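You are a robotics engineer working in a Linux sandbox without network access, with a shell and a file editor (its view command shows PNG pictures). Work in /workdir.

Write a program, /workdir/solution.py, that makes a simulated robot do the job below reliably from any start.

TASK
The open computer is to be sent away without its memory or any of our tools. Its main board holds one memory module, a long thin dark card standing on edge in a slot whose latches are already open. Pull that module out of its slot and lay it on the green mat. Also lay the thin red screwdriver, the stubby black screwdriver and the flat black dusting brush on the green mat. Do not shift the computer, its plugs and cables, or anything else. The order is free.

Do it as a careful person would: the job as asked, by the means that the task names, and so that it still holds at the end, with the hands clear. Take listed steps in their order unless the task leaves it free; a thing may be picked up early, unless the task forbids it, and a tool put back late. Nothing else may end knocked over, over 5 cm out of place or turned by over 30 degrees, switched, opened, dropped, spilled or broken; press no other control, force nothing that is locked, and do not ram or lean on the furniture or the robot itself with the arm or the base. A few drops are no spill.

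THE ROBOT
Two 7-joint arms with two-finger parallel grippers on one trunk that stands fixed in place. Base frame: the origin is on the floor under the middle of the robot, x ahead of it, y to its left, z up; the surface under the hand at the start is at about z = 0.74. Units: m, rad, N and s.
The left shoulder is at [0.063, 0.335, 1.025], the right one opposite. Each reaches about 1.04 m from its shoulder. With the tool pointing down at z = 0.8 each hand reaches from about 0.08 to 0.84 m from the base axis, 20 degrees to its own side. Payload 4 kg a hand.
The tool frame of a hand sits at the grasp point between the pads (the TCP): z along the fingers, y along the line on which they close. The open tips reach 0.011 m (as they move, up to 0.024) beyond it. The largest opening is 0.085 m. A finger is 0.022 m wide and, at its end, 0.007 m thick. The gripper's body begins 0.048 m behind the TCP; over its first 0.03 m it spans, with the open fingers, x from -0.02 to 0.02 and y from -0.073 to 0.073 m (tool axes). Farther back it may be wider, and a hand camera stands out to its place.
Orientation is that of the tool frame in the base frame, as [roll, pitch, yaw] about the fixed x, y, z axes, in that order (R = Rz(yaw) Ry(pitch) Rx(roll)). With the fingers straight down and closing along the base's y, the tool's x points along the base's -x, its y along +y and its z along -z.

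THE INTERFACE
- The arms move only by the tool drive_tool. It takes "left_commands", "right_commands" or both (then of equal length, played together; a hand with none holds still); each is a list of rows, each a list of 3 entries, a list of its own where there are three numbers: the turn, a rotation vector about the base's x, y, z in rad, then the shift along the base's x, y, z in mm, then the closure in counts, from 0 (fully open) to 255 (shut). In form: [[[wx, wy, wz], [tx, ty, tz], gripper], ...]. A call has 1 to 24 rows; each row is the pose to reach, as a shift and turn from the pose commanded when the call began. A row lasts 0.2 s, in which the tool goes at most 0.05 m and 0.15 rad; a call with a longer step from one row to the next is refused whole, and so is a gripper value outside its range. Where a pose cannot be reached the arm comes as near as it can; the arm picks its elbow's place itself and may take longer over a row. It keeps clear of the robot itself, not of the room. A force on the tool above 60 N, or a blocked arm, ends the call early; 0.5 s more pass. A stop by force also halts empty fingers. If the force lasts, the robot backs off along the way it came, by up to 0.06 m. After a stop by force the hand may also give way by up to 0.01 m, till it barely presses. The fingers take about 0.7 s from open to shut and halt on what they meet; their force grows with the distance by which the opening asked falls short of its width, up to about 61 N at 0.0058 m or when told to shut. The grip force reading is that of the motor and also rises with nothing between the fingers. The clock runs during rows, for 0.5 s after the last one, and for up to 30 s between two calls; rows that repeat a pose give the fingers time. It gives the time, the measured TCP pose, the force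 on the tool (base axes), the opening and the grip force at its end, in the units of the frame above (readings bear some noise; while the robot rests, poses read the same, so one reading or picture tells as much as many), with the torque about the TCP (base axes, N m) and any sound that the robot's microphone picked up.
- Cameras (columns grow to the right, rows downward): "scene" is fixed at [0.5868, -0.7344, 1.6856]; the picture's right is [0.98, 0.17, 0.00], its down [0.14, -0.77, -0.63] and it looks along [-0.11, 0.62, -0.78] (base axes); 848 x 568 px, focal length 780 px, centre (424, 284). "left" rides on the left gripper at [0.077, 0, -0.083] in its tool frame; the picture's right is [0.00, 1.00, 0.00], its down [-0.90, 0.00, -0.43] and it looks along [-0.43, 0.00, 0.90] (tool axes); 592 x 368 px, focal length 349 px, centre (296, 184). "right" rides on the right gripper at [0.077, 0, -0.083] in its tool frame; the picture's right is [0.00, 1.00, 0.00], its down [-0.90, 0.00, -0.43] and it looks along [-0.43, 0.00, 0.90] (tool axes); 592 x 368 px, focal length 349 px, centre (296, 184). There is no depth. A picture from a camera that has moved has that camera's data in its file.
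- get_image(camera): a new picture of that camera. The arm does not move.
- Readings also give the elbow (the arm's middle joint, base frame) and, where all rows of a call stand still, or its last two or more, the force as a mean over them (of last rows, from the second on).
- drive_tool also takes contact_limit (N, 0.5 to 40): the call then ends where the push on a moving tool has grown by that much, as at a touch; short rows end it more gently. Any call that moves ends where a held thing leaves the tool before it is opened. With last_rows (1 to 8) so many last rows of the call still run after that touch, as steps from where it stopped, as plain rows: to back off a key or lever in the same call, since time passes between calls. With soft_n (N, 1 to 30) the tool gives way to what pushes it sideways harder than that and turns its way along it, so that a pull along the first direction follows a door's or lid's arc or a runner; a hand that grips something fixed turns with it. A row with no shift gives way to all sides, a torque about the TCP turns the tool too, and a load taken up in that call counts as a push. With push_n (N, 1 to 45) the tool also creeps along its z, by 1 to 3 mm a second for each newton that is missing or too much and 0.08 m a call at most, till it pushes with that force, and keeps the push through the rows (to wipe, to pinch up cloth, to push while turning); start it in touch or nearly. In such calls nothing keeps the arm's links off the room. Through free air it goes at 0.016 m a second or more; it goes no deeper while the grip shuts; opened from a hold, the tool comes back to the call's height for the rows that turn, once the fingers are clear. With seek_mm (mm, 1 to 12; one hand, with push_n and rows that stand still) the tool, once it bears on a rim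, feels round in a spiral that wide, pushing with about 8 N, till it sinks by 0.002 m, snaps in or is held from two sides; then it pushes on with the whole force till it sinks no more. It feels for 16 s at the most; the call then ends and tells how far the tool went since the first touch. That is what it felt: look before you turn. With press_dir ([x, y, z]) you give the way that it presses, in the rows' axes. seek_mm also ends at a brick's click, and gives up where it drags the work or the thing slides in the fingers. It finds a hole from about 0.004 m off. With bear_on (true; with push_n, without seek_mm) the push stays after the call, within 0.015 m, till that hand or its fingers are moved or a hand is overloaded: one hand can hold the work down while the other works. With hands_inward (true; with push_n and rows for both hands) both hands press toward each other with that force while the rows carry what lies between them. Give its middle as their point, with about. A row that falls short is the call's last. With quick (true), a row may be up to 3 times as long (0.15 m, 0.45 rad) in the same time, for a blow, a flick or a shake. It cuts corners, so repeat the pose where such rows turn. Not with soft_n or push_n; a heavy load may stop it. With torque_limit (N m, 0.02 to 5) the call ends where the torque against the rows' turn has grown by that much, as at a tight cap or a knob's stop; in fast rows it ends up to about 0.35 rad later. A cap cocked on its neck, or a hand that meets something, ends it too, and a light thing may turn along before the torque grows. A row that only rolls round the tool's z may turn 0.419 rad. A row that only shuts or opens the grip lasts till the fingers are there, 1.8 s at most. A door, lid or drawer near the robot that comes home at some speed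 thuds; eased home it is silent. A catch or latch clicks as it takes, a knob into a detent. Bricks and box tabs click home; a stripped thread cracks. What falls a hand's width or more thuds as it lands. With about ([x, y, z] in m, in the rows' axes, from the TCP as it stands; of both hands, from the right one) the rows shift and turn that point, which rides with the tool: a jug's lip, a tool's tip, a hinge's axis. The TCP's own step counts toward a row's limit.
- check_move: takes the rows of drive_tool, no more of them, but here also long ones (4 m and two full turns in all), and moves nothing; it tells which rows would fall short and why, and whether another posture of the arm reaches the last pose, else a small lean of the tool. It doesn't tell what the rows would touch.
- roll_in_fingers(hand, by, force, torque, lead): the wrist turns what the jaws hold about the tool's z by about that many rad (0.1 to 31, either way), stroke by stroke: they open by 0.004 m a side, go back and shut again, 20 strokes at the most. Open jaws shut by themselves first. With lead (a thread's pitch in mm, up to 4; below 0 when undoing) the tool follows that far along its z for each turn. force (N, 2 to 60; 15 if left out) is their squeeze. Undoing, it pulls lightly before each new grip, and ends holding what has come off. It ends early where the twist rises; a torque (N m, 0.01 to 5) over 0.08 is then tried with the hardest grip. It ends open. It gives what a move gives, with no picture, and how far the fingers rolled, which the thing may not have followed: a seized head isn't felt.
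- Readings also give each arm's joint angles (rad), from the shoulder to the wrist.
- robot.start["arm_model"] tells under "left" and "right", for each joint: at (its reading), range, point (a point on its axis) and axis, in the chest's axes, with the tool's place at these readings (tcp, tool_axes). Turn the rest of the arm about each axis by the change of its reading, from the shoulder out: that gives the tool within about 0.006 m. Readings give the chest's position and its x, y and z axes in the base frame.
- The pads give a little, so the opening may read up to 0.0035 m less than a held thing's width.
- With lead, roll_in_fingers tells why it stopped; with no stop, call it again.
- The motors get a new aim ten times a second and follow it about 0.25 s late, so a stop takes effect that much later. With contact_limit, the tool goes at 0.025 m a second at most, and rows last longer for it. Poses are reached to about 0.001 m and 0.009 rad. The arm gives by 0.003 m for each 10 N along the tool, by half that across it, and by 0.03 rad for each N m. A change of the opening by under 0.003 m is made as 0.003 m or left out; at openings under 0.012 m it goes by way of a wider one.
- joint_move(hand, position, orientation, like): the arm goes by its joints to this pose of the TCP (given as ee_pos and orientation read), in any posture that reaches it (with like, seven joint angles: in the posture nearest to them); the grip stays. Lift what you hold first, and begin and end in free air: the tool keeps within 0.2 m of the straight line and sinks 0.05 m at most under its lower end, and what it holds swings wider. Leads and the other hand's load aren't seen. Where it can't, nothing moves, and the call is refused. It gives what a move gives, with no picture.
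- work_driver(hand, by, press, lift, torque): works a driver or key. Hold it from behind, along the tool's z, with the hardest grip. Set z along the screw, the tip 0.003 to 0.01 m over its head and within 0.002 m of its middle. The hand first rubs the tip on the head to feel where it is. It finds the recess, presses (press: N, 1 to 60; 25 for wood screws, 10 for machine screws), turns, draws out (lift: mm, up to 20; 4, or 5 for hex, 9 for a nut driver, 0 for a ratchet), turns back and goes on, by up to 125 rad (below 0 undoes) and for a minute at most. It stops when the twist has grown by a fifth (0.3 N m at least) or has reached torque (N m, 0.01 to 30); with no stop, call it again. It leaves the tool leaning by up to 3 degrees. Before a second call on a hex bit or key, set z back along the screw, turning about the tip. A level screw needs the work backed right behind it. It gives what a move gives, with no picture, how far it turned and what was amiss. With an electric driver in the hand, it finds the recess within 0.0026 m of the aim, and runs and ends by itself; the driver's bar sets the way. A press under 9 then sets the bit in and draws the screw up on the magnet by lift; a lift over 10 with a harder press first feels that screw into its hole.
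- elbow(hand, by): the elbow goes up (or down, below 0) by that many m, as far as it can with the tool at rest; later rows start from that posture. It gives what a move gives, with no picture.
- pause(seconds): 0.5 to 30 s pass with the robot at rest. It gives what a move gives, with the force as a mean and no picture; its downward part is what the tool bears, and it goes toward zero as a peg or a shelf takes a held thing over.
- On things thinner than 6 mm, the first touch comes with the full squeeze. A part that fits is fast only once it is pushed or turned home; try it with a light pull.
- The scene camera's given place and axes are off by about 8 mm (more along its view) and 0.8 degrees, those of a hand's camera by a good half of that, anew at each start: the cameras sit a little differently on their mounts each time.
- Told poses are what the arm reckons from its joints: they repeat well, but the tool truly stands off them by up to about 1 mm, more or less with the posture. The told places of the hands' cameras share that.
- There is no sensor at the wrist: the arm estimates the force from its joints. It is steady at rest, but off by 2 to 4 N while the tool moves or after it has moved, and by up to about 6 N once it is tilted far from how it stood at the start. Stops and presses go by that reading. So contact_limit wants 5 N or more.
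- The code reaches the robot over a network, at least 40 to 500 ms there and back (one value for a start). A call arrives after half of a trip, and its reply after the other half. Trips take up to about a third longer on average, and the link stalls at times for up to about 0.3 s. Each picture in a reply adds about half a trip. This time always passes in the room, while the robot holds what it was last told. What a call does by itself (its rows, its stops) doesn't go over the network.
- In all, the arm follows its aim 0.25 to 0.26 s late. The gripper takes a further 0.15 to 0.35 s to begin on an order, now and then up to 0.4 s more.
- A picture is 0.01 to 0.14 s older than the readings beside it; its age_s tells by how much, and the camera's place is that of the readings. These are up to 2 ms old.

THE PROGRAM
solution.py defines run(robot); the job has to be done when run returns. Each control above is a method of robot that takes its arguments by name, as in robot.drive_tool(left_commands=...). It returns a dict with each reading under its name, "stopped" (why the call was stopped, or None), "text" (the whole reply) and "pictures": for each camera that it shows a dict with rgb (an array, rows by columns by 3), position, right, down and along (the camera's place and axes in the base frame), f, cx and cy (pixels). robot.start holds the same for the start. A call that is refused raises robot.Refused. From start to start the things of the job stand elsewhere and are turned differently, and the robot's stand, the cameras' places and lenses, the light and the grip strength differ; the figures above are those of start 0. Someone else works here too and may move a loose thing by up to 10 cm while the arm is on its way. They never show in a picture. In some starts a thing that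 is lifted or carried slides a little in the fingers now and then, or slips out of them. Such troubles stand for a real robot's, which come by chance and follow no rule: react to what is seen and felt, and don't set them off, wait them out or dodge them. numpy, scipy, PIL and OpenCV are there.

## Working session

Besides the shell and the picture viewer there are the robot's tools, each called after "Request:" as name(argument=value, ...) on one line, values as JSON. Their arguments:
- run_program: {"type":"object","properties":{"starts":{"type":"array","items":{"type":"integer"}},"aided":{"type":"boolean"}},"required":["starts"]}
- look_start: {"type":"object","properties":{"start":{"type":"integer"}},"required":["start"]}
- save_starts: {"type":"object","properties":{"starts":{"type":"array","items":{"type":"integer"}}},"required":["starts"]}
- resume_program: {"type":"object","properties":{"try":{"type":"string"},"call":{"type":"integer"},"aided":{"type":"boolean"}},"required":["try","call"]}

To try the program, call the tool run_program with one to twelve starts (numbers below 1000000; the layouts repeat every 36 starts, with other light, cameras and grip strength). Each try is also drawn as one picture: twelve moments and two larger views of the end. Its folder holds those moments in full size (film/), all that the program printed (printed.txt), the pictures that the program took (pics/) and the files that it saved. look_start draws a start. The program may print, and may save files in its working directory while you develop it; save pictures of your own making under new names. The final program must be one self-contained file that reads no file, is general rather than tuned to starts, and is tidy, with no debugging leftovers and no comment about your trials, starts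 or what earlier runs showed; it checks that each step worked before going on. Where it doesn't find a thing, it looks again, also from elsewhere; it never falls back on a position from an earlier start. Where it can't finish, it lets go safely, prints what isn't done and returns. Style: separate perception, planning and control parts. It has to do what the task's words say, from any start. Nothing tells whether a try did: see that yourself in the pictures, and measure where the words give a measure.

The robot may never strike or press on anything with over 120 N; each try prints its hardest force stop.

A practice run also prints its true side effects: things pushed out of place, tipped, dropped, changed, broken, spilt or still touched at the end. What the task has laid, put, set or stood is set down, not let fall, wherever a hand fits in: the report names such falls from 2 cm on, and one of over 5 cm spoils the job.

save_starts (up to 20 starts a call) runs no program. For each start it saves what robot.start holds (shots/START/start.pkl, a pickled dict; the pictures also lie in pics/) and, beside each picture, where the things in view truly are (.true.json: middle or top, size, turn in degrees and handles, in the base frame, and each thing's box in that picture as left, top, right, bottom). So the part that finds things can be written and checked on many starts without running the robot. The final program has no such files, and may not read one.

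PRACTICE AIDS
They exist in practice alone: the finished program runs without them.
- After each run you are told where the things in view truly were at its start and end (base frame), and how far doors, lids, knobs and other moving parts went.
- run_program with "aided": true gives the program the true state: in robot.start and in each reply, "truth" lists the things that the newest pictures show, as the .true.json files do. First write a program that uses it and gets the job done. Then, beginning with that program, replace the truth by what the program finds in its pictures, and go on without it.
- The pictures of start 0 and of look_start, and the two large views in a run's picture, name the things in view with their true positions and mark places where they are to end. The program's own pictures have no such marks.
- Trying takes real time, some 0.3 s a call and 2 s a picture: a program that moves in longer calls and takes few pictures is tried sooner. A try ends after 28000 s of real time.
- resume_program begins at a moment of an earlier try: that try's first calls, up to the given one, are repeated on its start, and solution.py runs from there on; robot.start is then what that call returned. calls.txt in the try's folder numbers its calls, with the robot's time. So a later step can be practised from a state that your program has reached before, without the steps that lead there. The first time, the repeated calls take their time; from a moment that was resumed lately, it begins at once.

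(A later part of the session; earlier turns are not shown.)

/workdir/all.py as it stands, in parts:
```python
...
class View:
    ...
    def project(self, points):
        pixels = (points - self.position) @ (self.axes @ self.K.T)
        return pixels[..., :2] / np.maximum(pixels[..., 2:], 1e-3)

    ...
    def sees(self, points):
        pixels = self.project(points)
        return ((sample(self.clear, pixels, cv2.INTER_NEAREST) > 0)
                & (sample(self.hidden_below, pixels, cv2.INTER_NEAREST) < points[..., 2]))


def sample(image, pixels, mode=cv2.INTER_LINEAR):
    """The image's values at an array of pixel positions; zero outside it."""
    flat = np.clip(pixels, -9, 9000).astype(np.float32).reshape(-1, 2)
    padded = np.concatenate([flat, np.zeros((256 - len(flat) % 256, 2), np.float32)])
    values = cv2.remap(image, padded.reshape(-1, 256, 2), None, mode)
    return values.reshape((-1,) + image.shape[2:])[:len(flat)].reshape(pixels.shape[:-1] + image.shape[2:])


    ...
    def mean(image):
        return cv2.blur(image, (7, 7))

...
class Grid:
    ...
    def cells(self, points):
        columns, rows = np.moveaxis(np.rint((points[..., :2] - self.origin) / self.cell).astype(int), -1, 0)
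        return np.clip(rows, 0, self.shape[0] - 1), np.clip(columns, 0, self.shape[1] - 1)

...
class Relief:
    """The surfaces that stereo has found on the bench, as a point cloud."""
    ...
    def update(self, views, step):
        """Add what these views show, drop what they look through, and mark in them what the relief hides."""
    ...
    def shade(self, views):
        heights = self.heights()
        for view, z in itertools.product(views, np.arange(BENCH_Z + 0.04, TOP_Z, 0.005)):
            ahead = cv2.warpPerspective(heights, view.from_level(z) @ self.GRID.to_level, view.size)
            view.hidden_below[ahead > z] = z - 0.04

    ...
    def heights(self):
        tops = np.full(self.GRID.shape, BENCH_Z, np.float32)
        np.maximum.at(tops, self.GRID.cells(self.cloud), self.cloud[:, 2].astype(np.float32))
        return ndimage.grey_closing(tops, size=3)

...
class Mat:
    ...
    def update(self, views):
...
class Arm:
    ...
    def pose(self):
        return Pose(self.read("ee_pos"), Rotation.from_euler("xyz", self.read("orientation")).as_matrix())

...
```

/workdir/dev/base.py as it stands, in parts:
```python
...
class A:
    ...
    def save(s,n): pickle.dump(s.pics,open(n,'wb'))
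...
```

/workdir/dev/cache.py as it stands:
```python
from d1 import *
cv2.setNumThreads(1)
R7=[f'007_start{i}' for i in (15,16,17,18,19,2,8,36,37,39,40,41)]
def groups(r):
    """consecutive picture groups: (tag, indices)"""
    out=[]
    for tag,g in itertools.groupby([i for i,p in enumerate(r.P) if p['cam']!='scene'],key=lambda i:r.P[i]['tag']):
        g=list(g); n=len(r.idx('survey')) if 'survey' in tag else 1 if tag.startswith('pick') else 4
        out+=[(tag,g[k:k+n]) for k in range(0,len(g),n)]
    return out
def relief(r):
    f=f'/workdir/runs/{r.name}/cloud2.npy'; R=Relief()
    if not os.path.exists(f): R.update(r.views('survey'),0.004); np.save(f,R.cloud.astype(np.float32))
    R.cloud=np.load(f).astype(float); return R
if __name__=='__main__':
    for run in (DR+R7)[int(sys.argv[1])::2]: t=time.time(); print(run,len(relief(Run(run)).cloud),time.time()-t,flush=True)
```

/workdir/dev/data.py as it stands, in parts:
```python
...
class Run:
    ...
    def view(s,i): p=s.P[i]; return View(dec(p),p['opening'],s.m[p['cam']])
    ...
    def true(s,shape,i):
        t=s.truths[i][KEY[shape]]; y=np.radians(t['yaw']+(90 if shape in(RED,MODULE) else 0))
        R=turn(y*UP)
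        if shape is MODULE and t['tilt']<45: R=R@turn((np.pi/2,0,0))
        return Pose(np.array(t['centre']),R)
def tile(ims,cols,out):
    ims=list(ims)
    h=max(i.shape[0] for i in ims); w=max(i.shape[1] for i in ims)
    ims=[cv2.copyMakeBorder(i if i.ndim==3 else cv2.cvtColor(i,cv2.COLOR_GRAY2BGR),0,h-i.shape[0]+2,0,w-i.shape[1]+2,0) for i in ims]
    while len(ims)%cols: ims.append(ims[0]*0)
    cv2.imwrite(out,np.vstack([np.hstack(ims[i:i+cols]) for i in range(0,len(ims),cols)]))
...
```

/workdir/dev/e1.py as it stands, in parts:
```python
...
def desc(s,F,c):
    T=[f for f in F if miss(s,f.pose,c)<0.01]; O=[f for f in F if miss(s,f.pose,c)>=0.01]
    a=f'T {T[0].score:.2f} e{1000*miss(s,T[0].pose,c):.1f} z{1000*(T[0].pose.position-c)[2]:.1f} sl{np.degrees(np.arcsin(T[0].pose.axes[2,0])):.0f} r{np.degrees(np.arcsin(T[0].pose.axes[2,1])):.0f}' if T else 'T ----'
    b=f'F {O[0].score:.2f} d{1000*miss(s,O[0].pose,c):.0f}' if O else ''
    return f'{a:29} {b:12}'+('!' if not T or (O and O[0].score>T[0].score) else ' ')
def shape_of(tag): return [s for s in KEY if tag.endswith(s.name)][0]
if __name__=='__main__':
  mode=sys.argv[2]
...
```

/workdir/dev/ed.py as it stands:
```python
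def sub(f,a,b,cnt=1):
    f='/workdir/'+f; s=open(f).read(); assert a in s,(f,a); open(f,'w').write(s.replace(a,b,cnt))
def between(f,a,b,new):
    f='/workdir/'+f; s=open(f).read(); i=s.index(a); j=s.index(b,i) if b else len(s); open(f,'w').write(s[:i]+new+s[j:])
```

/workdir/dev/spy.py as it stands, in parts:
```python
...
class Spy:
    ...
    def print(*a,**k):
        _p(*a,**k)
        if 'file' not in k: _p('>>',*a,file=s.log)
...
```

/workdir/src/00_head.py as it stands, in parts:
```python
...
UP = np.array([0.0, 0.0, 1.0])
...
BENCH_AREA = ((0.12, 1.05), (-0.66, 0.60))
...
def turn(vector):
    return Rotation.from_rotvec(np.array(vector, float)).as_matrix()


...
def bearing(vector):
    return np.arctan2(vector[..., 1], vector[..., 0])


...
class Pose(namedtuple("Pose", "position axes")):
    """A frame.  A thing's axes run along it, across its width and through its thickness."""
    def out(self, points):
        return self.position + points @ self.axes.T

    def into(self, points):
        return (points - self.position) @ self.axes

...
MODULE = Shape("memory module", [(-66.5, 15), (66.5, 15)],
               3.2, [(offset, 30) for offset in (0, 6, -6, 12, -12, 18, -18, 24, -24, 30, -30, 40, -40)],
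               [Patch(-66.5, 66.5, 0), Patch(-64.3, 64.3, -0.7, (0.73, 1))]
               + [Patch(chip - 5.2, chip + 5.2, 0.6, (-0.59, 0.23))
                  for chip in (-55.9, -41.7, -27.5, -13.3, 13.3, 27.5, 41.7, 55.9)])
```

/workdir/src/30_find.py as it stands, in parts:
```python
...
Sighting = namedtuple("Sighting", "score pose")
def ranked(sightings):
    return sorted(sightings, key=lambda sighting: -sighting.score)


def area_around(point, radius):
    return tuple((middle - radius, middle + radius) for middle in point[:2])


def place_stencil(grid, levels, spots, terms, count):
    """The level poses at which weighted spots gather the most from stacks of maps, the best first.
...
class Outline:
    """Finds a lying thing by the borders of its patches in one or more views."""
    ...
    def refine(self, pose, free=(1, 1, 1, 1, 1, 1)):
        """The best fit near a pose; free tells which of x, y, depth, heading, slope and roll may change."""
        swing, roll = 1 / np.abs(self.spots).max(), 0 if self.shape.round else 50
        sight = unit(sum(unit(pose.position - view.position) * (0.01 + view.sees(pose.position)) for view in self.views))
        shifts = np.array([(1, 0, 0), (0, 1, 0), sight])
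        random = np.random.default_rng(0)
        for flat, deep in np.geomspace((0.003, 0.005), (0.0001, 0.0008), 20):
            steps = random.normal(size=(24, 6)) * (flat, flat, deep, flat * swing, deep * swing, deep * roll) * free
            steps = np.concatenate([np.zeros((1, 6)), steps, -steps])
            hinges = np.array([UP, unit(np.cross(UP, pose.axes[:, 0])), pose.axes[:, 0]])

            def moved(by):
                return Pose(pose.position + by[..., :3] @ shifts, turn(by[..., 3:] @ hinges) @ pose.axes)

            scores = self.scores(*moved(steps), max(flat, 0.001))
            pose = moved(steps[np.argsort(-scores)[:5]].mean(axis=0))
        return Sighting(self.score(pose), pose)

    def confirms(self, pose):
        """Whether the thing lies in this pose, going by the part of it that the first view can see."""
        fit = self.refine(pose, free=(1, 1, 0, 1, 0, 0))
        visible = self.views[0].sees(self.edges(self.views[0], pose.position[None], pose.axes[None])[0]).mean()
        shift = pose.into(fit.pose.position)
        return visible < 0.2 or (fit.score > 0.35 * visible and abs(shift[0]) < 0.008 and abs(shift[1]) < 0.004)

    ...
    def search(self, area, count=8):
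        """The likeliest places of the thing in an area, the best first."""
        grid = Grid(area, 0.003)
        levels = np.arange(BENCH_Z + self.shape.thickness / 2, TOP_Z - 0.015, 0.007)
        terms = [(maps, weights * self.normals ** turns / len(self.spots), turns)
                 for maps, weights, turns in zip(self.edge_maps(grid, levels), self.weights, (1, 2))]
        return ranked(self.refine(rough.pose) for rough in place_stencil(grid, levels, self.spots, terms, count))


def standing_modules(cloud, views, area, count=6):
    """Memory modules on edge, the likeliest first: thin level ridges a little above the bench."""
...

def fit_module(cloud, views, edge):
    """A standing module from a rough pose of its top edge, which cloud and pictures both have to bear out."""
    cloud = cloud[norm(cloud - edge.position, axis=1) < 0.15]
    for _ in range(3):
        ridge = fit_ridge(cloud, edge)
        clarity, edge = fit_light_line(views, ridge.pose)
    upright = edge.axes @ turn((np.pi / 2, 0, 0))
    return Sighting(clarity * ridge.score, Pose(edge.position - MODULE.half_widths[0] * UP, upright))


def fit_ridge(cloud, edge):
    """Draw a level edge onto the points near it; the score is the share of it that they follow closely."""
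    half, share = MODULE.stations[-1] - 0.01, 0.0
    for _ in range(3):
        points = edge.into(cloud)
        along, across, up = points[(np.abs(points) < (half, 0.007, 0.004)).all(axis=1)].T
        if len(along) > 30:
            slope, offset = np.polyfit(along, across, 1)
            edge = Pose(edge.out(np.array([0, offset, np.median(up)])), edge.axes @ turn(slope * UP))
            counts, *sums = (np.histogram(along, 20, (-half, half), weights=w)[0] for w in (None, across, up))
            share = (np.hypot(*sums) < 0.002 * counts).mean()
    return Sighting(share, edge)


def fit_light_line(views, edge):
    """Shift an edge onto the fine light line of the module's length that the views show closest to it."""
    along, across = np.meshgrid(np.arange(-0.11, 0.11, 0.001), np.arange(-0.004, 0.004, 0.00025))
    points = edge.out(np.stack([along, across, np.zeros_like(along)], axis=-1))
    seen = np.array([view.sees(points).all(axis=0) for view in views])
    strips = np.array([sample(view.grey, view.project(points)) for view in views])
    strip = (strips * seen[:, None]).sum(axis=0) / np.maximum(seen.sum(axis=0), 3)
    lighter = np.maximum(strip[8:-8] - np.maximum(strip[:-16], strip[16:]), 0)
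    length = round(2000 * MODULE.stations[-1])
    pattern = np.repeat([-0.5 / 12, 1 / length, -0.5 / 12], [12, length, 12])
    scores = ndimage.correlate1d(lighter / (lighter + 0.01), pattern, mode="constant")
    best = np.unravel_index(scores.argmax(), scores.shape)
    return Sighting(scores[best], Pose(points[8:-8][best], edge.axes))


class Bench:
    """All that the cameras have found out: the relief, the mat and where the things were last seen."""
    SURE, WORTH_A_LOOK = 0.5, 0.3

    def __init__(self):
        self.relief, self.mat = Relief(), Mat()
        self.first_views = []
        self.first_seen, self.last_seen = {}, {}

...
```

```bash
cd /workdir/dev; python - <<'E'
from ed import *
f='src/30_find.py'
sub(f,'''            scores = self.scores(*moved(steps), max(flat, 0.001))
''','''            positions, axes = moved(steps)
            off_level = np.minimum(np.abs(axes[:, 2, :2]), 0.2).sum(axis=1)
            scores = self.scores(positions, axes, max(flat, 0.001)) - 0.15 * off_level
''')
sub(f,'''        return ranked(self.refine(rough.pose) for rough in place_stencil(grid, levels, self.spots, terms, count))
''','''        return ranked(self.fit(rough.pose) for rough in place_stencil(grid, levels, self.spots, terms, count))
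''')
sub(f,'''    def confirms''','''    def fit(self, rough):
        """Refine a level pose; a flat thing that looks promising is also tried leaning to either side."""
        fits = [self.refine(rough)]
        if not self.shape.round and 0.35 < fits[0].score < 0.7:
            fits += [self.refine(Pose(fits[0].pose.position, rough.axes @ turn((roll, 0, 0)))) for roll in (-0.7, 0.7)]
        return ranked(fits)[0]

    def confirms''')
E
cat > e4.py <<'E'
from e1 import *
s=MODULE
for run in (DR+R7)[int(sys.argv[1])::2]:
    r=Run(run)
    for tag,I in groups(r):
        if not (tag=='survey' or tag in('close '+s.name,'fallen '+s.name)): continue
        t=r.truths[I[-1]][KEY[s]]; c=np.array(t['centre'])
        if 70<t['tilt']<110: continue
        R=relief(r); V=[r.view(i) for i in I]; f=f'/workdir/runs/{run}/cloud2_{I[0]}.npy'
        if tag!='survey':
            if not os.path.exists(f): R.update(V,0.0025); np.save(f,R.cloud.astype(np.float32))
            R.cloud=np.load(f).astype(float)
        R.shade(V)
        F=standing_modules(R.cloud,V,BENCH_AREA if tag=='survey' else area_around(c,0.17))
        print(tag[:5],run[9:],I[0],t['tilt'],desc(s,F,c).replace(' sl0 r90','').replace(' sl-0 r90',''),flush=True)
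E
./par e4.py | sort | paste - - -
```

```text
  a=f'T {T[0].score:.2f} e{1000*miss(s,T[0].pose,c):.1f} z{1000*(T[0].pose.position-c)[2]:.1f} sl{np.degrees(np.arcsin(T[0].pose.axes[2,0])):.0f} r{np.degrees(np.arcsin(T[0].pose.axes[2,1])):.0f}' if T else 'T ----'	/workdir/dev/e1.py:8: RuntimeWarning: invalid value encountered in arcsin	close 15 62 0 T ----                        F 0.73 d14  !
close 16 62 0 T 0.74 e1.6 z1.3      F 0.26 d127  	close 17 52 0 T 0.80 e2.1 z0.5      F 0.17 d68   	close 18 52 0 T 0.85 e6.0 z-0.2     F 0.32 d124  
close 19 88 0 T 0.75 e8.0 z0.2      F 0.16 d77   	close 19 92 0 T 0.75 e7.0 z0.1      F 0.20 d121  	close 19 96 0 T 0.77 e4.2 z-2.9     F 0.22 d127  
close 2 57 0 T 0.87 e1.1 z-0.4     F 0.19 d87   	close 36 82 0 T 0.62 e2.2 z1.4      F 0.39 d140  	close 37 52 0 T 0.77 e2.1 z0.3      F 0.17 d28   
close 39 75 0 T 0.67 e2.4 z1.1      F 0.18 d19   	close 39 79 0 T 0.73 e1.3 z1.3      F 0.26 d108  	close 40 52 0 T 0.77 e4.1 z-0.8     F 0.38 d117  
close 41 52 0 T 0.82 e4.6 z-2.2     F 0.26 d66   	close 42 54 0 T 0.83 e3.1 z-0.1     F 0.28 d118  	close 43 54 0 T 0.65 e0.6 z0.1      F 0.24 d127  
close 44 50 0 T 0.76 e9.1 z0.9      F 0.27 d78   	close 45 54 0 T 0.79 e7.1 z0.3 sl0 rnan     F 0.16 d73   	close 46 54 0 T 0.76 e1.4 z0.9      F 0.28 d69   
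close 47 54 0 T 0.85 e5.0 z0.5      F 0.46 d129  	close 48 54 0 T 0.70 e1.2 z0.2      F 0.21 d107  	close 49 50 0 T ----                        F 0.70 d14  !
close 50 54 0 T 0.81 e6.1 z-1.0     F 0.42 d118  	close 51 50 0 T ----                        F 0.75 d12  !	close 52 50 0 T 0.80 e0.9 z0.0      F 0.24 d84   
close 52 54 0 T 0.79 e4.0 z-0.1     F 0.24 d90   	close 55 54 0 T 0.72 e3.0 z2.0      F 0.23 d140  	close 8 61 0 T 0.68 e0.6 z-0.3     F 0.46 d120  
falle 43 76 52 T ----                        F 0.16 d31  !	falle 43 80 52 T ----                        F 0.33 d147 !	falle 44 72 2 T 0.84 e2.3 z-0.5     F 0.27 d65   
falle 44 76 2 T 0.80 e1.1 z-0.3     F 0.30 d109  	falle 45 76 2 T ----                        F 0.76 d10  !	falle 45 80 2 T 0.87 e2.3 z-1.0     F 0.14 d32   
falle 46 76 0 T 0.67 e1.9 z-0.6     F 0.25 d90   	falle 46 80 0 T ----                        F 0.72 d10  !	falle 47 76 14 T 0.37 e1.8 z-0.1     F 0.21 d81   
falle 47 80 14 T ----                        F 0.46 d114 !	falle 48 76 180 T ----                        F 0.12 d28  !	falle 48 80 180 T ----                        F 0.28 d12  !
falle 50 76 14 T 0.41 e2.0 z-0.5     F 0.19 d66   	falle 50 80 14 T 0.54 e7.2 z-0.4     F 0.18 d86   	falle 52 76 64 T ----                        F 0.21 d77  !
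falle 52 80 64 T ----                        F 0.23 d62  !	falle 55 76 14 T ----                        F 0.22 d39  !	falle 55 80 14 T ----                        F 0.37 d11  !
surve 15 0 0 T 0.81 e2.1 z2.1      F 0.15 d107  	surve 16 0 0 T 0.75 e2.0 z1.9      F 0.45 d117  	surve 17 0 0 T 0.71 e1.4 z0.9      F 0.47 d72   
surve 18 0 0 T 0.77 e1.3 z0.1      F 0.40 d119  	surve 19 0 0 T 0.80 e2.1 z0.3      F 0.20 d119  	surve 2 0 0 T 0.79 e3.1 z0.5      F 0.43 d70   
surve 36 0 0 T 0.73 e1.1 z0.2      F 0.50 d70   	surve 37 0 0 T 0.69 e0.6 z-0.1     F 0.19 d118  	surve 39 0 0 T 0.72 e5.0 z0.3      F 0.36 d71   
surve 40 0 0 T 0.75 e1.8 z1.5      F 0.44 d70   	surve 41 0 0 T 0.78 e0.9 z0.4 sl0 rnan     F 0.47 d69   	surve 42 0 0 T 0.80 e1.2 z0.4      F 0.47 d71   
surve 43 0 0 T 0.78 e1.2 z-0.5 sl0 rnan    F 0.29 d70   	surve 44 0 0 T 0.77 e1.1 z0.5      F 0.22 d107  	surve 45 0 0 T 0.69 e1.9 z1.6      F 0.44 d128  
surve 46 0 0 T 0.82 e1.1 z-0.4     F 0.16 d106  	surve 47 0 0 T 0.72 e0.7 z0.3      F 0.41 d70   	surve 48 0 0 T 0.78 e2.8 z-0.4     F 0.41 d68   
surve 49 0 0 T 0.79 e2.7 z1.8      F 0.42 d70   	surve 50 0 0 T 0.76 e2.1 z-0.4     F 0.15 d52   	surve 51 0 0 T 0.71 e2.2 z0.9      F 0.15 d763  
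surve 52 0 0 T 0.77 e1.9 z1.8      F 0.22 d140  	surve 55 0 0 T 0.70 e1.5 z0.9      F 0.35 d119  	surve 8 0 0 T 0.75 e1.6 z0.0      F 0.07 d75   
```

```bash
cd /workdir/dev; for r in 15 18 19; do grep -h "located memory\|TRUTH four" ../runs/007_start$r/log.txt | head -3; done; grep -h "^standing" ../runs/008_start{49,51,44}/log.txt | cut -c1-60
cat > e5.py <<'E'
from e1 import *
ims=[]
for run,i in(('007_start15',62),('008_start49',50),('008_start51',50),('008_start46',54),('008_start47',76),('008_start47',80),('008_start55',76),('008_start48',80)):
    r=Run(run); R=Relief(); R.cloud=np.load(f'/workdir/runs/{run}/cloud2_{i}.npy').astype(float); V=[r.view(j) for j in range(i,i+4)]; th=r.true(MODULE,i+3); R.shade(V)
    F=standing_modules(R.cloud,V,area_around(th.position,0.17)); f=min(F,key=lambda f:norm(f.pose.position-th.position)); print(run,th.position,f.pose.position,f.score)
    p=f.pose.position+0.015*UP; a=f.pose.axes[:,0]; a=a*np.sign(a[1]); p=p+a*((th.position-p)@a); edge=Pose(p,turn(bearing(a)*UP))
    along,across=np.meshgrid(np.arange(-0.11,0.11,0.00025),np.arange(-0.012,0.012,0.00025)); P=edge.out(np.stack([along,across,0*along],-1))
    S=np.array([v.sees(P) for v in V])[...,None]; im=((np.array([sample(bgr(v,0.55),v.project(P)) for v in V])*S).sum(0)/np.maximum(S.sum(0),3)).astype(np.uint8)
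    H=R.heights()[R.GRID.cells(P)]; h=cv2.applyColorMap(np.clip((H-p[2]+0.03)/0.05*255,0,255).astype(np.uint8),cv2.COLORMAP_TURBO)
    for x in(174,706): cv2.line(im,(x,0),(x,15),(0,0,255),2)
    ims.append(np.vstack([im,h]))
tile(ims,2,'a.png')
E
python e5.py
```

```text
located memory module [0.4603, -0.251, 0.7716] yaw 90 sl 0
    TRUTH four gigabyte memory module [0.666, 0.16, 0.744] 64.0 90 [0.742, 0.745]
located memory module [0.6681, 0.1611, 0.7412] yaw -12 sl -1
located memory module [0.4612, -0.206, 0.7729] yaw 90 sl 0
    TRUTH four gigabyte memory module [0.749, 0.198, 0.744] 72.0 90 [0.742, 0.745]
located memory module [0.7474, 0.1975, 0.741] yaw 148 sl -1
located memory module [0.4604, -0.214, 0.7701] yaw 90 sl 0
    TRUTH four gigabyte memory module [0.718, 0.221, 0.744] 10.0 90 [0.742, 0.745]
located memory module [0.7168, 0.2194, 0.7408] yaw 102 sl -1
standing 0.71 [0.5097, -0.25, 0.7733] yaw 90 sl 0 | 0.71 [0.
standing 0.70 [0.4601, -0.251, 0.7724] yaw 90 sl 0 | 0.70 [0
standing 0.72 [0.5107, -0.206, 0.7741] yaw 90 sl 0 | 0.72 [0
007_start15 [ 0.461 -0.264  0.773] [ 0.4609 -0.25    0.7717] 0.7338701172678482
008_start49 [ 0.511 -0.264  0.773] [ 0.5097 -0.25    0.7733] 0.7039586402729446
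008_start51 [ 0.461 -0.263  0.773] [ 0.4604 -0.251   0.7724] 0.7540672833268609
008_start46 [ 0.411 -0.213  0.773] [ 0.4106 -0.212   0.7739] 0.7612862336353704
008_start47 [ 0.464 -0.214  0.773] [ 0.4625 -0.213   0.7729] 0.3675220011515912
008_start47 [ 0.464 -0.214  0.773] [ 0.4622 -0.202   0.7727] 0.1869628541608985
008_start55 [ 0.464 -0.214  0.773] [ 0.4673 -0.235   0.7736] 0.05077008198134086
008_start48 [0.504 0.176 0.757] [0.4995 0.1866 0.7571] 0.2827425478928599
```

View /workdir/dev/a.png

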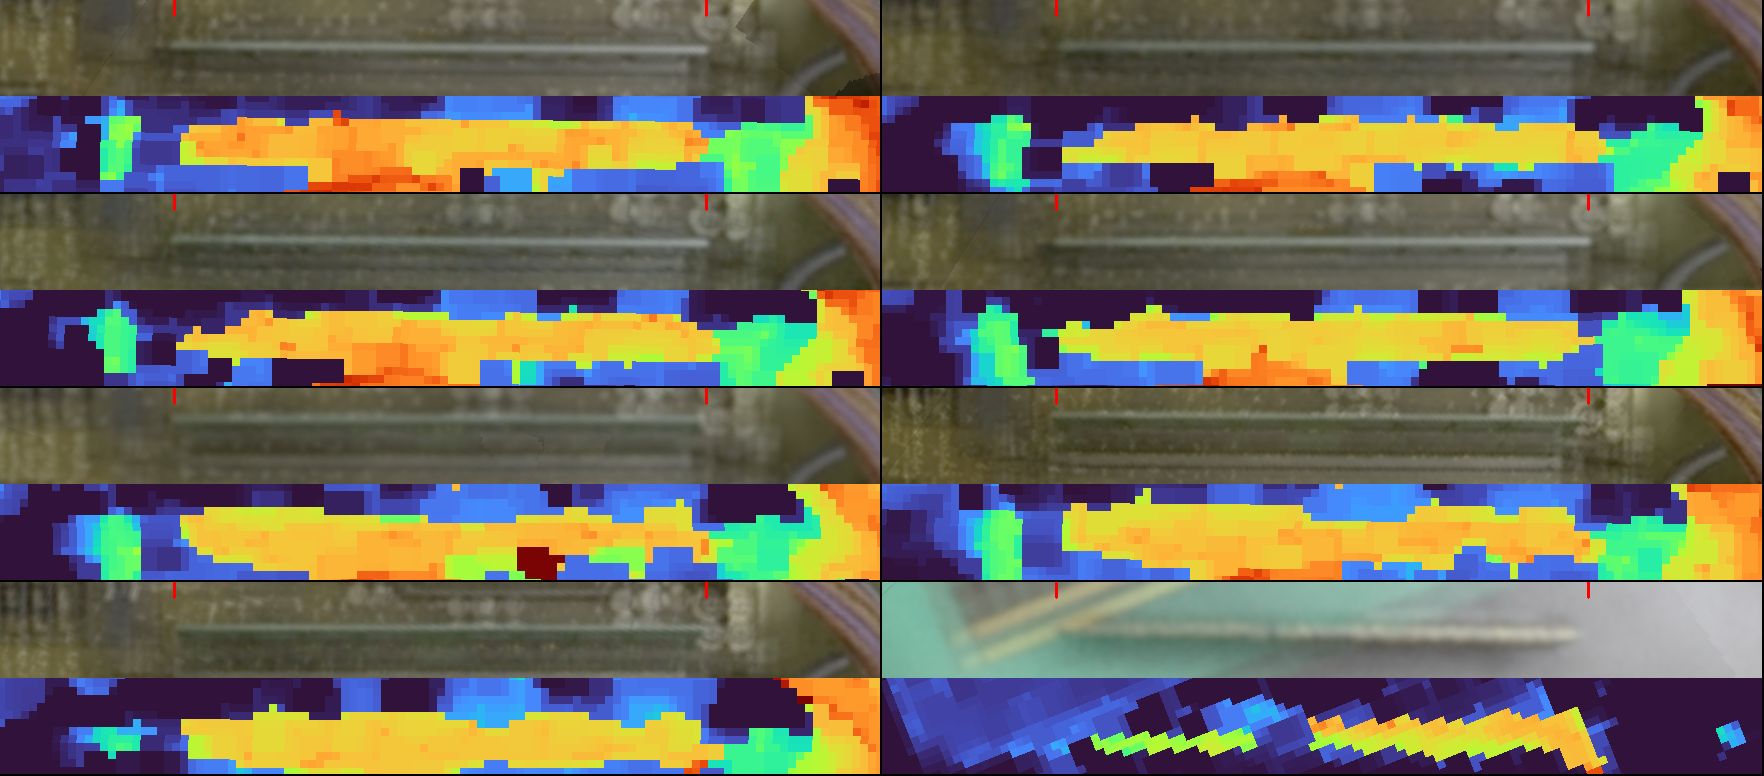

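```bash
cd /workdir/dev; python - <<'E'
from ed import *
f='src/30_find.py'
between(f,'def fit_module','class Bench','''def fit_module(cloud, views, edge):
    """A standing module from a rough pose of its top edge, which cloud and pictures both have to bear out."""
    cloud = cloud[norm(cloud - edge.position, axis=1) < 0.15]
    for _ in range(3):
        ridge = fit_ridge(cloud, edge)
        clarity, edge = fit_light_line(views, ridge.pose)
    upright = edge.axes @ turn((np.pi / 2, 0, 0))
    return Sighting(clarity * ridge.score, Pose(edge.position - MODULE.half_widths[0] * UP, upright))


def fit_ridge(cloud, edge):
    """Draw a level edge onto the points near it; the score tells how well they make a ridge of the module's length."""
    half, score = MODULE.stations[-1], 0.0
    bins = np.arange(-0.12, 0.12, 0.002)
    pattern = np.repeat([-0.04, 1 / 67, -0.04], [6, 67, 6])
    for _ in range(3):
        points = edge.into(cloud)
        along, across, up = points[(np.abs(points[:, 1:]) < (0.007, 0.004)).all(axis=1)].T
        inner = np.abs(along) < half - 0.01
        if inner.sum() > 30:
            slope, offset = np.polyfit(along[inner], across[inner], 1)
            on_line = np.abs(across - offset - slope * along) < 0.003
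            fits = ndimage.correlate1d(np.minimum(np.histogram(along[on_line], bins)[0] / 6, 1), pattern, mode="constant")
            score, middle = fits.max(), bins[fits.argmax()] + 0.001
            edge = Pose(edge.out(np.array([middle, offset + slope * middle, np.median(up[inner])])),
                        edge.axes @ turn(slope * UP))
    return Sighting(score, edge)


def fit_light_line(views, edge):
    """Shift and turn an edge onto the fine light line that the views show along it."""
    half = MODULE.stations[-1]
    offsets, slopes, along = np.meshgrid(np.arange(-0.005, 0.005, 0.00025), np.linspace(-0.04, 0.04, 17),
                                         np.linspace(-half, half, 100), indexing="ij")
    points = edge.out(np.stack([along, offsets + slopes * along, 0 * along], axis=-1))
    seen = np.array([view.sees(points[20, 8]) for view in views])
    strips = sum(shown[:, None] * sample(view.tone, view.project(points)) for view, shown in zip(views, seen))
    strips = (strips / np.maximum(seen.sum(axis=0), 3)[:, None]) @ np.array(TT).T
    lighter = np.maximum(strips[8:-8] - np.maximum(strips[:-16], strips[16:]), 0).max(axis=-1)
    scores = (lighter / (lighter + 0.01)).mean(axis=-1)
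    best = np.unravel_index(scores.argmax(), scores.shape) + (0,)
    return Sighting(scores.max(), Pose(edge.position + offsets[8:-8][best] * edge.axes[:, 1],
                                       edge.axes @ turn(slopes[best] * UP)))
TT=[(0.33, 0.33, 0.33), (-1, 1, 1)]

''')
sub('dev/e4.py',"desc(s,F,c).replace(' sl0 r90','').replace(' sl-0 r90','')","dd(F,c)")
sub('dev/e4.py',"for run in","""def dd(F,c):
    T=[f for f in F if norm(f.pose.position-c)<0.02]; O=[f for f in F if norm(f.pose.position-c)>=0.02]
    return (f'{T[0].score:.2f} '+' '.join(f'{x:4.1f}' for x in (T[0].pose.position-c)*1000)+f' y{np.degrees(bearing(T[0].pose.axes[:,0]))%180:.1f}' if T else '-----')+(f' F{O[0].score:.2f}' if O else '')
for run in""")
E
./par e4.py | sort | paste - - -
```

```text
close 15 62 0 0.90  0.2  1.0 -1.3 y90.0 F0.51	close 16 62 0 0.89 -0.7  1.0  1.3 y90.1 F0.46	close 17 52 0 0.88  0.6 -0.0  0.6 y90.0 F0.41
close 18 52 0 0.91  0.9  1.0 -0.2 y90.1 F0.50	close 19 88 0 0.90 -0.0  2.0  0.2 y90.1 F0.44	close 19 92 0 0.91 -0.1  1.1  0.1 y90.0 F0.26
close 19 96 0 0.90  0.1  1.0 -2.9 y90.0 F0.51	close 2 57 0 0.87  0.4  2.0 -0.4 y90.0 F0.37	close 36 82 0 0.91  0.7  2.0  1.4 y90.2 F0.48
close 37 52 0 0.90  1.0  3.0  0.2 y90.2 F0.39	close 39 75 0 0.91  0.7  3.0  1.1 y90.2 F0.45	close 39 79 0 0.90 -0.5  1.0  1.3 y90.0 F0.52
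close 40 52 0 0.89  0.3  1.0 -0.8 y90.2 F0.46	close 41 52 0 0.89  1.0  1.0 -2.2 y90.2 F0.41	close 42 54 0 0.89  0.8  1.0 -0.1 y90.2 F0.37
close 43 54 0 0.89 -0.1  2.0  0.1 y90.2 F0.46	close 44 50 0 0.90  0.2  1.0  0.9 y90.1 F0.44	close 45 54 0 0.91 -0.6  2.0  0.3 y90.2 F0.39
close 46 54 0 0.93 -0.2  1.0  0.9 y90.0 F0.43	close 47 54 0 0.92 -0.3  3.0  0.5 y90.1 F0.48	close 48 54 0 0.88 -0.4  2.0  0.3 y90.2 F0.47
close 49 50 0 0.90 -0.8  3.0  0.3 y90.2 F0.42	close 50 54 0 0.91 -0.1  1.0 -0.8 y90.2 F0.45	close 51 50 0 0.90 -0.1  1.0 -0.6 y90.1 F0.37
close 52 50 0 0.91  0.0 -0.0 -0.0 y90.0 F0.51	close 52 54 0 0.87 -0.1  1.0 -0.0 y90.2 F0.47	close 55 54 0 0.87 -0.5  2.0  2.1 y90.2 F0.51
close 8 61 0 0.92 -0.3  2.0 -0.3 y90.1 F0.47	falle 43 76 52 0.21  8.2 -5.9 -12.8 y89.2 F0.42	falle 43 80 52 0.22 -4.2 -5.1 -14.2 y92.0 F0.50
falle 44 72 2 0.91 -0.4  1.0 -0.6 y90.1 F0.42	falle 44 76 2 0.90  0.2  2.0 -0.3 y90.1 F0.49	falle 45 76 2 0.92 -0.6 -1.0 -0.3 y90.4 F0.46
falle 45 80 2 0.88 -0.4  3.0 -1.0 y90.2 F0.39	falle 46 76 0 0.89  0.8 -0.0 -0.6 y90.0 F0.48	falle 46 80 0 0.91  0.2 -0.0  1.3 y89.9 F0.51
falle 47 76 14 0.47 -1.4  2.0 -0.1 y90.1 F0.46	falle 47 80 14 0.53 -1.6 -0.1 -0.3 y90.5 F0.49	falle 48 76 180 0.31 -0.2  7.7 -0.9 y111.5
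falle 48 80 180 0.21 -0.7  0.1 -3.1 y111.5 F0.01	falle 50 76 14 0.39 -1.5  2.0 -0.5 y90.2 F0.40	falle 50 80 14 0.57 -6.0  1.0 -0.4 y90.5 F0.38
falle 52 76 64 0.11  9.1 -4.8 -11.8 y88.5 F0.48	falle 52 80 64 0.13  8.4 -3.8 -13.3 y88.4 F0.45	falle 55 76 14 0.84  3.8  1.0  0.7 y89.9 F0.48
falle 55 80 14 0.45 -1.7  4.0  1.2 y90.5 F0.54	surve 15 0 0 0.86  0.5 -0.0  2.1 y89.8 F0.24	surve 16 0 0 0.87 -1.0 -0.0  1.9 y90.2 F0.31
surve 17 0 0 0.86  0.2  1.0  0.9 y90.0 F0.49	surve 18 0 0 0.80  0.6 -2.0  0.1 y90.3 F0.41	surve 19 0 0 0.85 -0.0  0.0  0.3 y90.2 F0.27
surve 2 0 0 0.85  0.5  1.0  0.5 y90.2 F0.45	surve 36 0 0 0.81  0.8 -1.1  0.2 y90.0 F0.46	surve 37 0 0 0.78 -0.9 -0.0 -0.1 y90.3 F0.36
surve 39 0 0 0.87  1.0  3.0  0.3 y90.3 F0.41	surve 40 0 0 0.84 -0.7  0.0  1.5 y90.3 F0.46	surve 41 0 0 0.83  0.6  1.0  0.4 y89.9 F0.51
surve 42 0 0 0.85  0.3 -0.0  0.4 y90.2 F0.49	surve 43 0 0 0.83  0.3  0.0 -0.5 y90.1 F0.37	surve 44 0 0 0.88  0.1  3.0  0.5 y90.1 F0.28
surve 45 0 0 0.89 -0.6  3.0  1.6 y90.1 F0.43	surve 46 0 0 0.86  0.7 -1.0 -0.4 y90.1 F0.26	surve 47 0 0 0.85 -0.8  3.0  0.4 y90.3 F0.45
surve 48 0 0 0.81  2.3 -2.0 -0.5 y90.0 F0.40	surve 49 0 0 0.79 -0.4  1.0  1.8 y89.9 F0.43	surve 50 0 0 0.83 -0.2  1.0 -0.4 y90.0 F0.22
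surve 51 0 0 0.86 -0.3  2.0  0.9 y89.9 F0.27	surve 52 0 0 0.87 -0.3 -1.0  1.9 y89.8 F0.34	surve 55 0 0 0.81  0.4  3.0  0.9 y90.3 F0.45
surve 8 0 0 0.81  1.0  5.0  0.0 y90.2 F0.30		
```

```bash
cd /workdir/dev; python - <<'E'
from ed import *
f='src/30_find.py'
between(f,'def fit_light_line','class Bench','''def fit_light_line(views, edge):
    """Shift and turn an edge onto the fine light or blue-green line that the views show along it."""
    stations = np.linspace(*MODULE.stations, 100)
    offsets, slopes, along = np.meshgrid(np.arange(-0.009, 0.009, 0.00025), np.linspace(-0.04, 0.04, 17), stations,
                                         indexing="ij")
    points = edge.out(np.stack([along, offsets + slopes * along, 0 * along], axis=-1))
    seen = np.array([view.sees(edge.position + stations[:, None] * edge.axes[:, 0]) for view in views])
    shares = seen / np.maximum(seen.sum(axis=0), 3)
    strips = sum(share[:, None] * sample(view.tone, view.project(points)) for view, share in zip(views, shares))
    strips = strips @ np.transpose([(0.33, 0.33, 0.33), (-1, 1, 1)])
    lighter = np.maximum(strips[8:-8] - np.maximum(strips[:-16], strips[16:]), 0).max(axis=-1)
    scores = (lighter / (lighter + 0.01)).mean(axis=-1)
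    best = np.unravel_index(scores.argmax(), scores.shape) + (0,)
    return Sighting(scores.max(), Pose(edge.position + offsets[8:-8][best] * edge.axes[:, 1],
                                       edge.axes @ turn(slopes[best] * UP)))


''')
sub(f,'''    for _ in range(3):
        ridge = fit_ridge''','''    for _ in range(2):
        ridge = fit_ridge''')
sub(f,"Sighting(clarity * ridge.score,","Sighting((clarity * ridge.score) ** 2,")
sub('dev/e4.py',"        print(tag[:5]","""        T=[f for f in F if norm(f.pose.position-c)<0.02]; L=''
        if T and tag!='survey':
            o=Outline(s,V); p=T[0].pose; a=p.axes[:,0]*np.sign(p.axes[1,0]); top=p.position+0.015*UP; sc={}
            for lean in range(-40,41,4):
                PP=[]
                for sg in(1,-1):
                    down=turn(a*np.radians(lean))@-UP; A=np.column_stack([sg*a,down,np.cross(sg*a,down)])
                    PP+=[(top+0.015*down+d*a+z*UP,A) for d in np.arange(-0.004,0.0041,0.002) for z in(-0.002,0,0.002)]
                sc[lean]=o.scores(np.array([x[0] for x in PP]),np.array([x[1] for x in PP]),0.0012).max()
            b=max(sc,key=sc.get); L=f'L{b} {sc[b]:.2f}/{sc[0]:.2f}'
        print(tag[:5]""")
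sub('dev/e4.py',"dd(F,c),","dd(F,c),L,")
E
./par e4.py | sort | paste - - -
```

```text
close 15 62 0 0.82  0.2 -0.0 -1.3 y90.0 F0.24 L28 0.22/0.07	close 16 62 0 0.80 -0.7 -0.0  1.2 y90.1 F0.21 L28 0.21/0.07	close 17 52 0 0.77  0.6 -0.0  0.6 y90.0 F0.15 L28 0.23/0.06
close 18 52 0 0.81  0.9  2.0 -0.2 y90.4 F0.25 L28 0.24/0.02	close 19 88 0 0.83 -0.0  1.0  0.2 y89.8 F0.18 L28 0.21/0.01	close 19 92 0 0.82 -0.0  0.0  0.1 y89.9 F0.10 L28 0.23/0.01
close 19 96 0 0.81  0.1  1.0 -2.9 y90.3 F0.25 L28 0.22/0.00	close 2 57 0 0.74  0.4  3.0 -0.4 y90.3 F0.17 L28 0.23/0.07	close 36 82 0 0.83  0.7  3.0  1.4 y90.2 F0.24 L28 0.25/0.02
close 37 52 0 0.78  1.0  4.0  0.2 y90.2 F0.17 L28 0.21/0.05	close 39 75 0 0.84  0.7  2.0  1.1 y90.2 F0.21 L28 0.25/0.02	close 39 79 0 0.81 -0.5 -0.0  1.3 y90.0 F0.26 L28 0.24/0.02
close 40 52 0 0.79  0.3  2.0 -0.8 y89.9 F0.26 L28 0.20/0.05	close 41 52 0 0.78  1.0  2.1 -2.2 y90.2 F0.16 L28 0.21/0.07	close 42 54 0 0.80  0.8  1.0 -0.1 y90.2 F0.16 L28 0.22/0.03
close 43 54 0 0.79 -0.1  2.0  0.1 y90.2 F0.21 L28 0.23/0.07	close 44 50 0 0.81  0.2 -0.0  0.9 y90.1 F0.21 L28 0.25/0.03	close 45 54 0 0.81 -0.6  1.0  0.3 y90.2 F0.15 L28 0.24/0.05
close 46 54 0 0.86 -0.2  0.0  0.9 y90.1 F0.24 L28 0.24/0.04	close 47 54 0 0.82 -0.3  2.0  0.5 y90.0 F0.25 L28 0.23/0.04	close 48 54 0 0.76 -0.4  3.0  0.2 y90.2 F0.21 L28 0.21/0.06
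close 49 50 0 0.77 -0.8  4.0  0.3 y90.2 F0.19 L28 0.22/0.04	close 50 54 0 0.83 -0.2  1.0 -0.6 y90.1 F0.20 L28 0.19/0.06	close 51 50 0 0.80 -0.1  1.0 -0.6 y90.1 F0.16 L28 0.20/0.02
close 52 50 0 0.83  0.0  0.1 -0.0 y90.0 F0.26 L28 0.25/0.03	close 52 54 0 0.77 -0.1 -0.0 -0.1 y90.3 F0.24 L28 0.22/0.05	close 55 54 0 0.76 -0.5  2.0  2.1 y90.2 F0.26 L28 0.24/0.02
close 8 61 0 0.86 -0.3  1.0 -0.3 y90.1 F0.25 L28 0.24/0.02	falle 43 76 52 0.14  9.3 -5.0 -12.7 y90.7 F0.18 L40 0.44/0.05	falle 43 80 52 0.24 -5.4 -3.9 -14.3 y90.4 F0.26 L-40 0.28/0.12
falle 44 72 2 0.82 -0.4  0.0 -0.5 y90.1 F0.19 L28 0.20/0.05	falle 44 76 2 0.85  0.2  1.0 -0.3 y90.2 F0.25 L28 0.21/0.06	falle 45 76 2 0.84 -0.6 -1.0 -0.3 y90.4 F0.23 L28 0.23/0.04
falle 45 80 2 0.82 -0.4  2.0 -1.0 y90.2 F0.16 L28 0.21/0.06	falle 46 76 0 0.79  0.8  1.0 -0.6 y90.0 F0.23 L28 0.24/0.05	falle 46 80 0 0.83  0.2  0.0  1.3 y89.9 F0.24 L28 0.24/0.04
falle 47 76 14 0.69  3.2  0.8 -0.1 y89.9 F0.22 L36 0.28/0.09	falle 47 80 14 0.65  3.4  2.6 -0.3 y89.9 F0.25 L16 0.31/0.05	falle 48 76 180 0.10 -0.2  7.7 -0.9 y111.5 L-24 0.08/0.04
falle 48 80 180 0.13  0.3 -0.5 -1.0 y112.4 F0.00 L16 0.10/0.07	falle 50 76 14 0.60  3.3  3.0 -0.5 y89.9 F0.16 L24 0.26/0.08	falle 50 80 14 0.33 -6.0  0.0 -0.4 y90.5 F0.15 L-12 0.18/0.06
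falle 52 76 64 0.06 10.2 -4.9 -11.8 y90.1 F0.22 L40 0.36/0.05	falle 52 80 64 0.08  9.8 -3.9 -13.2 y90.3 F0.20 L40 0.37/0.06	falle 55 76 14 0.72  4.1  0.0  0.7 y90.0 F0.21 L16 0.29/0.00
falle 55 80 14 0.72  3.4  3.1  1.2 y89.8 F0.27 L36 0.29/0.01	surve 15 0 0 0.75  0.5 -0.0  2.1 y89.8 F0.06 	surve 16 0 0 0.79 -1.0  1.0  1.9 y90.2 F0.09 
surve 17 0 0 0.74  0.2  1.0  0.9 y90.0 F0.24 	surve 18 0 0 0.65  0.6 -1.0  0.1 y90.3 F0.16 	surve 19 0 0 0.72 -0.0  0.0  0.3 y90.2 F0.07 
surve 2 0 0 0.69  0.5  0.0  0.5 y90.2 F0.21 	surve 36 0 0 0.66  0.8 -2.1  0.2 y90.0 F0.21 	surve 37 0 0 0.59 -0.9 -1.0 -0.1 y90.2 F0.07 
surve 39 0 0 0.76  1.0  3.0  0.3 y90.3 F0.17 	surve 40 0 0 0.67 -0.7 -1.0  1.5 y90.0 F0.21 	surve 41 0 0 0.68  0.6  1.0  0.4 y89.9 F0.26 
surve 42 0 0 0.69  0.3  1.0  0.4 y90.0 F0.26 	surve 43 0 0 0.67  0.3  1.0 -0.5 y90.1 F0.14 	surve 44 0 0 0.77  0.1  2.0  0.5 y90.1 F0.08 
surve 45 0 0 0.77 -0.6  4.0  1.6 y90.1 F0.22 	surve 46 0 0 0.73  0.7 -1.0 -0.4 y90.1 F0.06 	surve 47 0 0 0.74 -0.8  4.0  0.4 y90.3 F0.20 
surve 48 0 0 0.61  2.3 -3.0 -0.5 y89.8 F0.16 	surve 49 0 0 0.62 -0.4  1.0  1.8 y89.9 F0.18 	surve 50 0 0 0.71 -0.2  2.0 -0.4 y90.0 F0.05 
surve 51 0 0 0.72 -0.3  3.0  0.9 y89.9 F0.07 	surve 52 0 0 0.75 -0.3 -1.0  1.9 y89.8 F0.04 	surve 55 0 0 0.66  0.4  3.0  0.9 y90.3 F0.20 
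surve 8 0 0 0.68  1.0  4.0  0.0 y90.2 F0.06 		
```

```bash
cd /workdir/dev; cat > e6.py <<'E'
from e1 import *
def him(R,c,h=0.15):
    H=R.heights(); (r0,r1),(c0,c1)=R.GRID.cells(np.array([c-h,c+h])); im=cv2.applyColorMap(np.clip((H[r0:r1,c0:c1]-0.73)/0.21*255,0,255).astype(np.uint8),cv2.COLORMAP_TURBO)
    return cv2.resize(im[::-1],None,fx=2,fy=2,interpolation=0)
if __name__=='__main__':
  ims=[]
  for f in sorted(glob.glob('/workdir/runs/00[78]*/cloud2_*.npy'))[:46:2]+['/workdir/runs/008_start47/cloud2_76.npy']:
    run=f.split('/')[3]; i=int(f.split('_')[-1][:-4]); r=Run(run); R=Relief(); R.cloud=np.load(f).astype(float); im=him(R,r.true(MODULE,i+3).position); cv2.putText(im,f'{run[9:]} {i} {r.P[i]["cam"][0]}',(5,20),0,0.6,(255,255,255),2); ims.append(im)
  tile(ims,6,'a.png')
E
python e6.py
```

```text
(no output)
```

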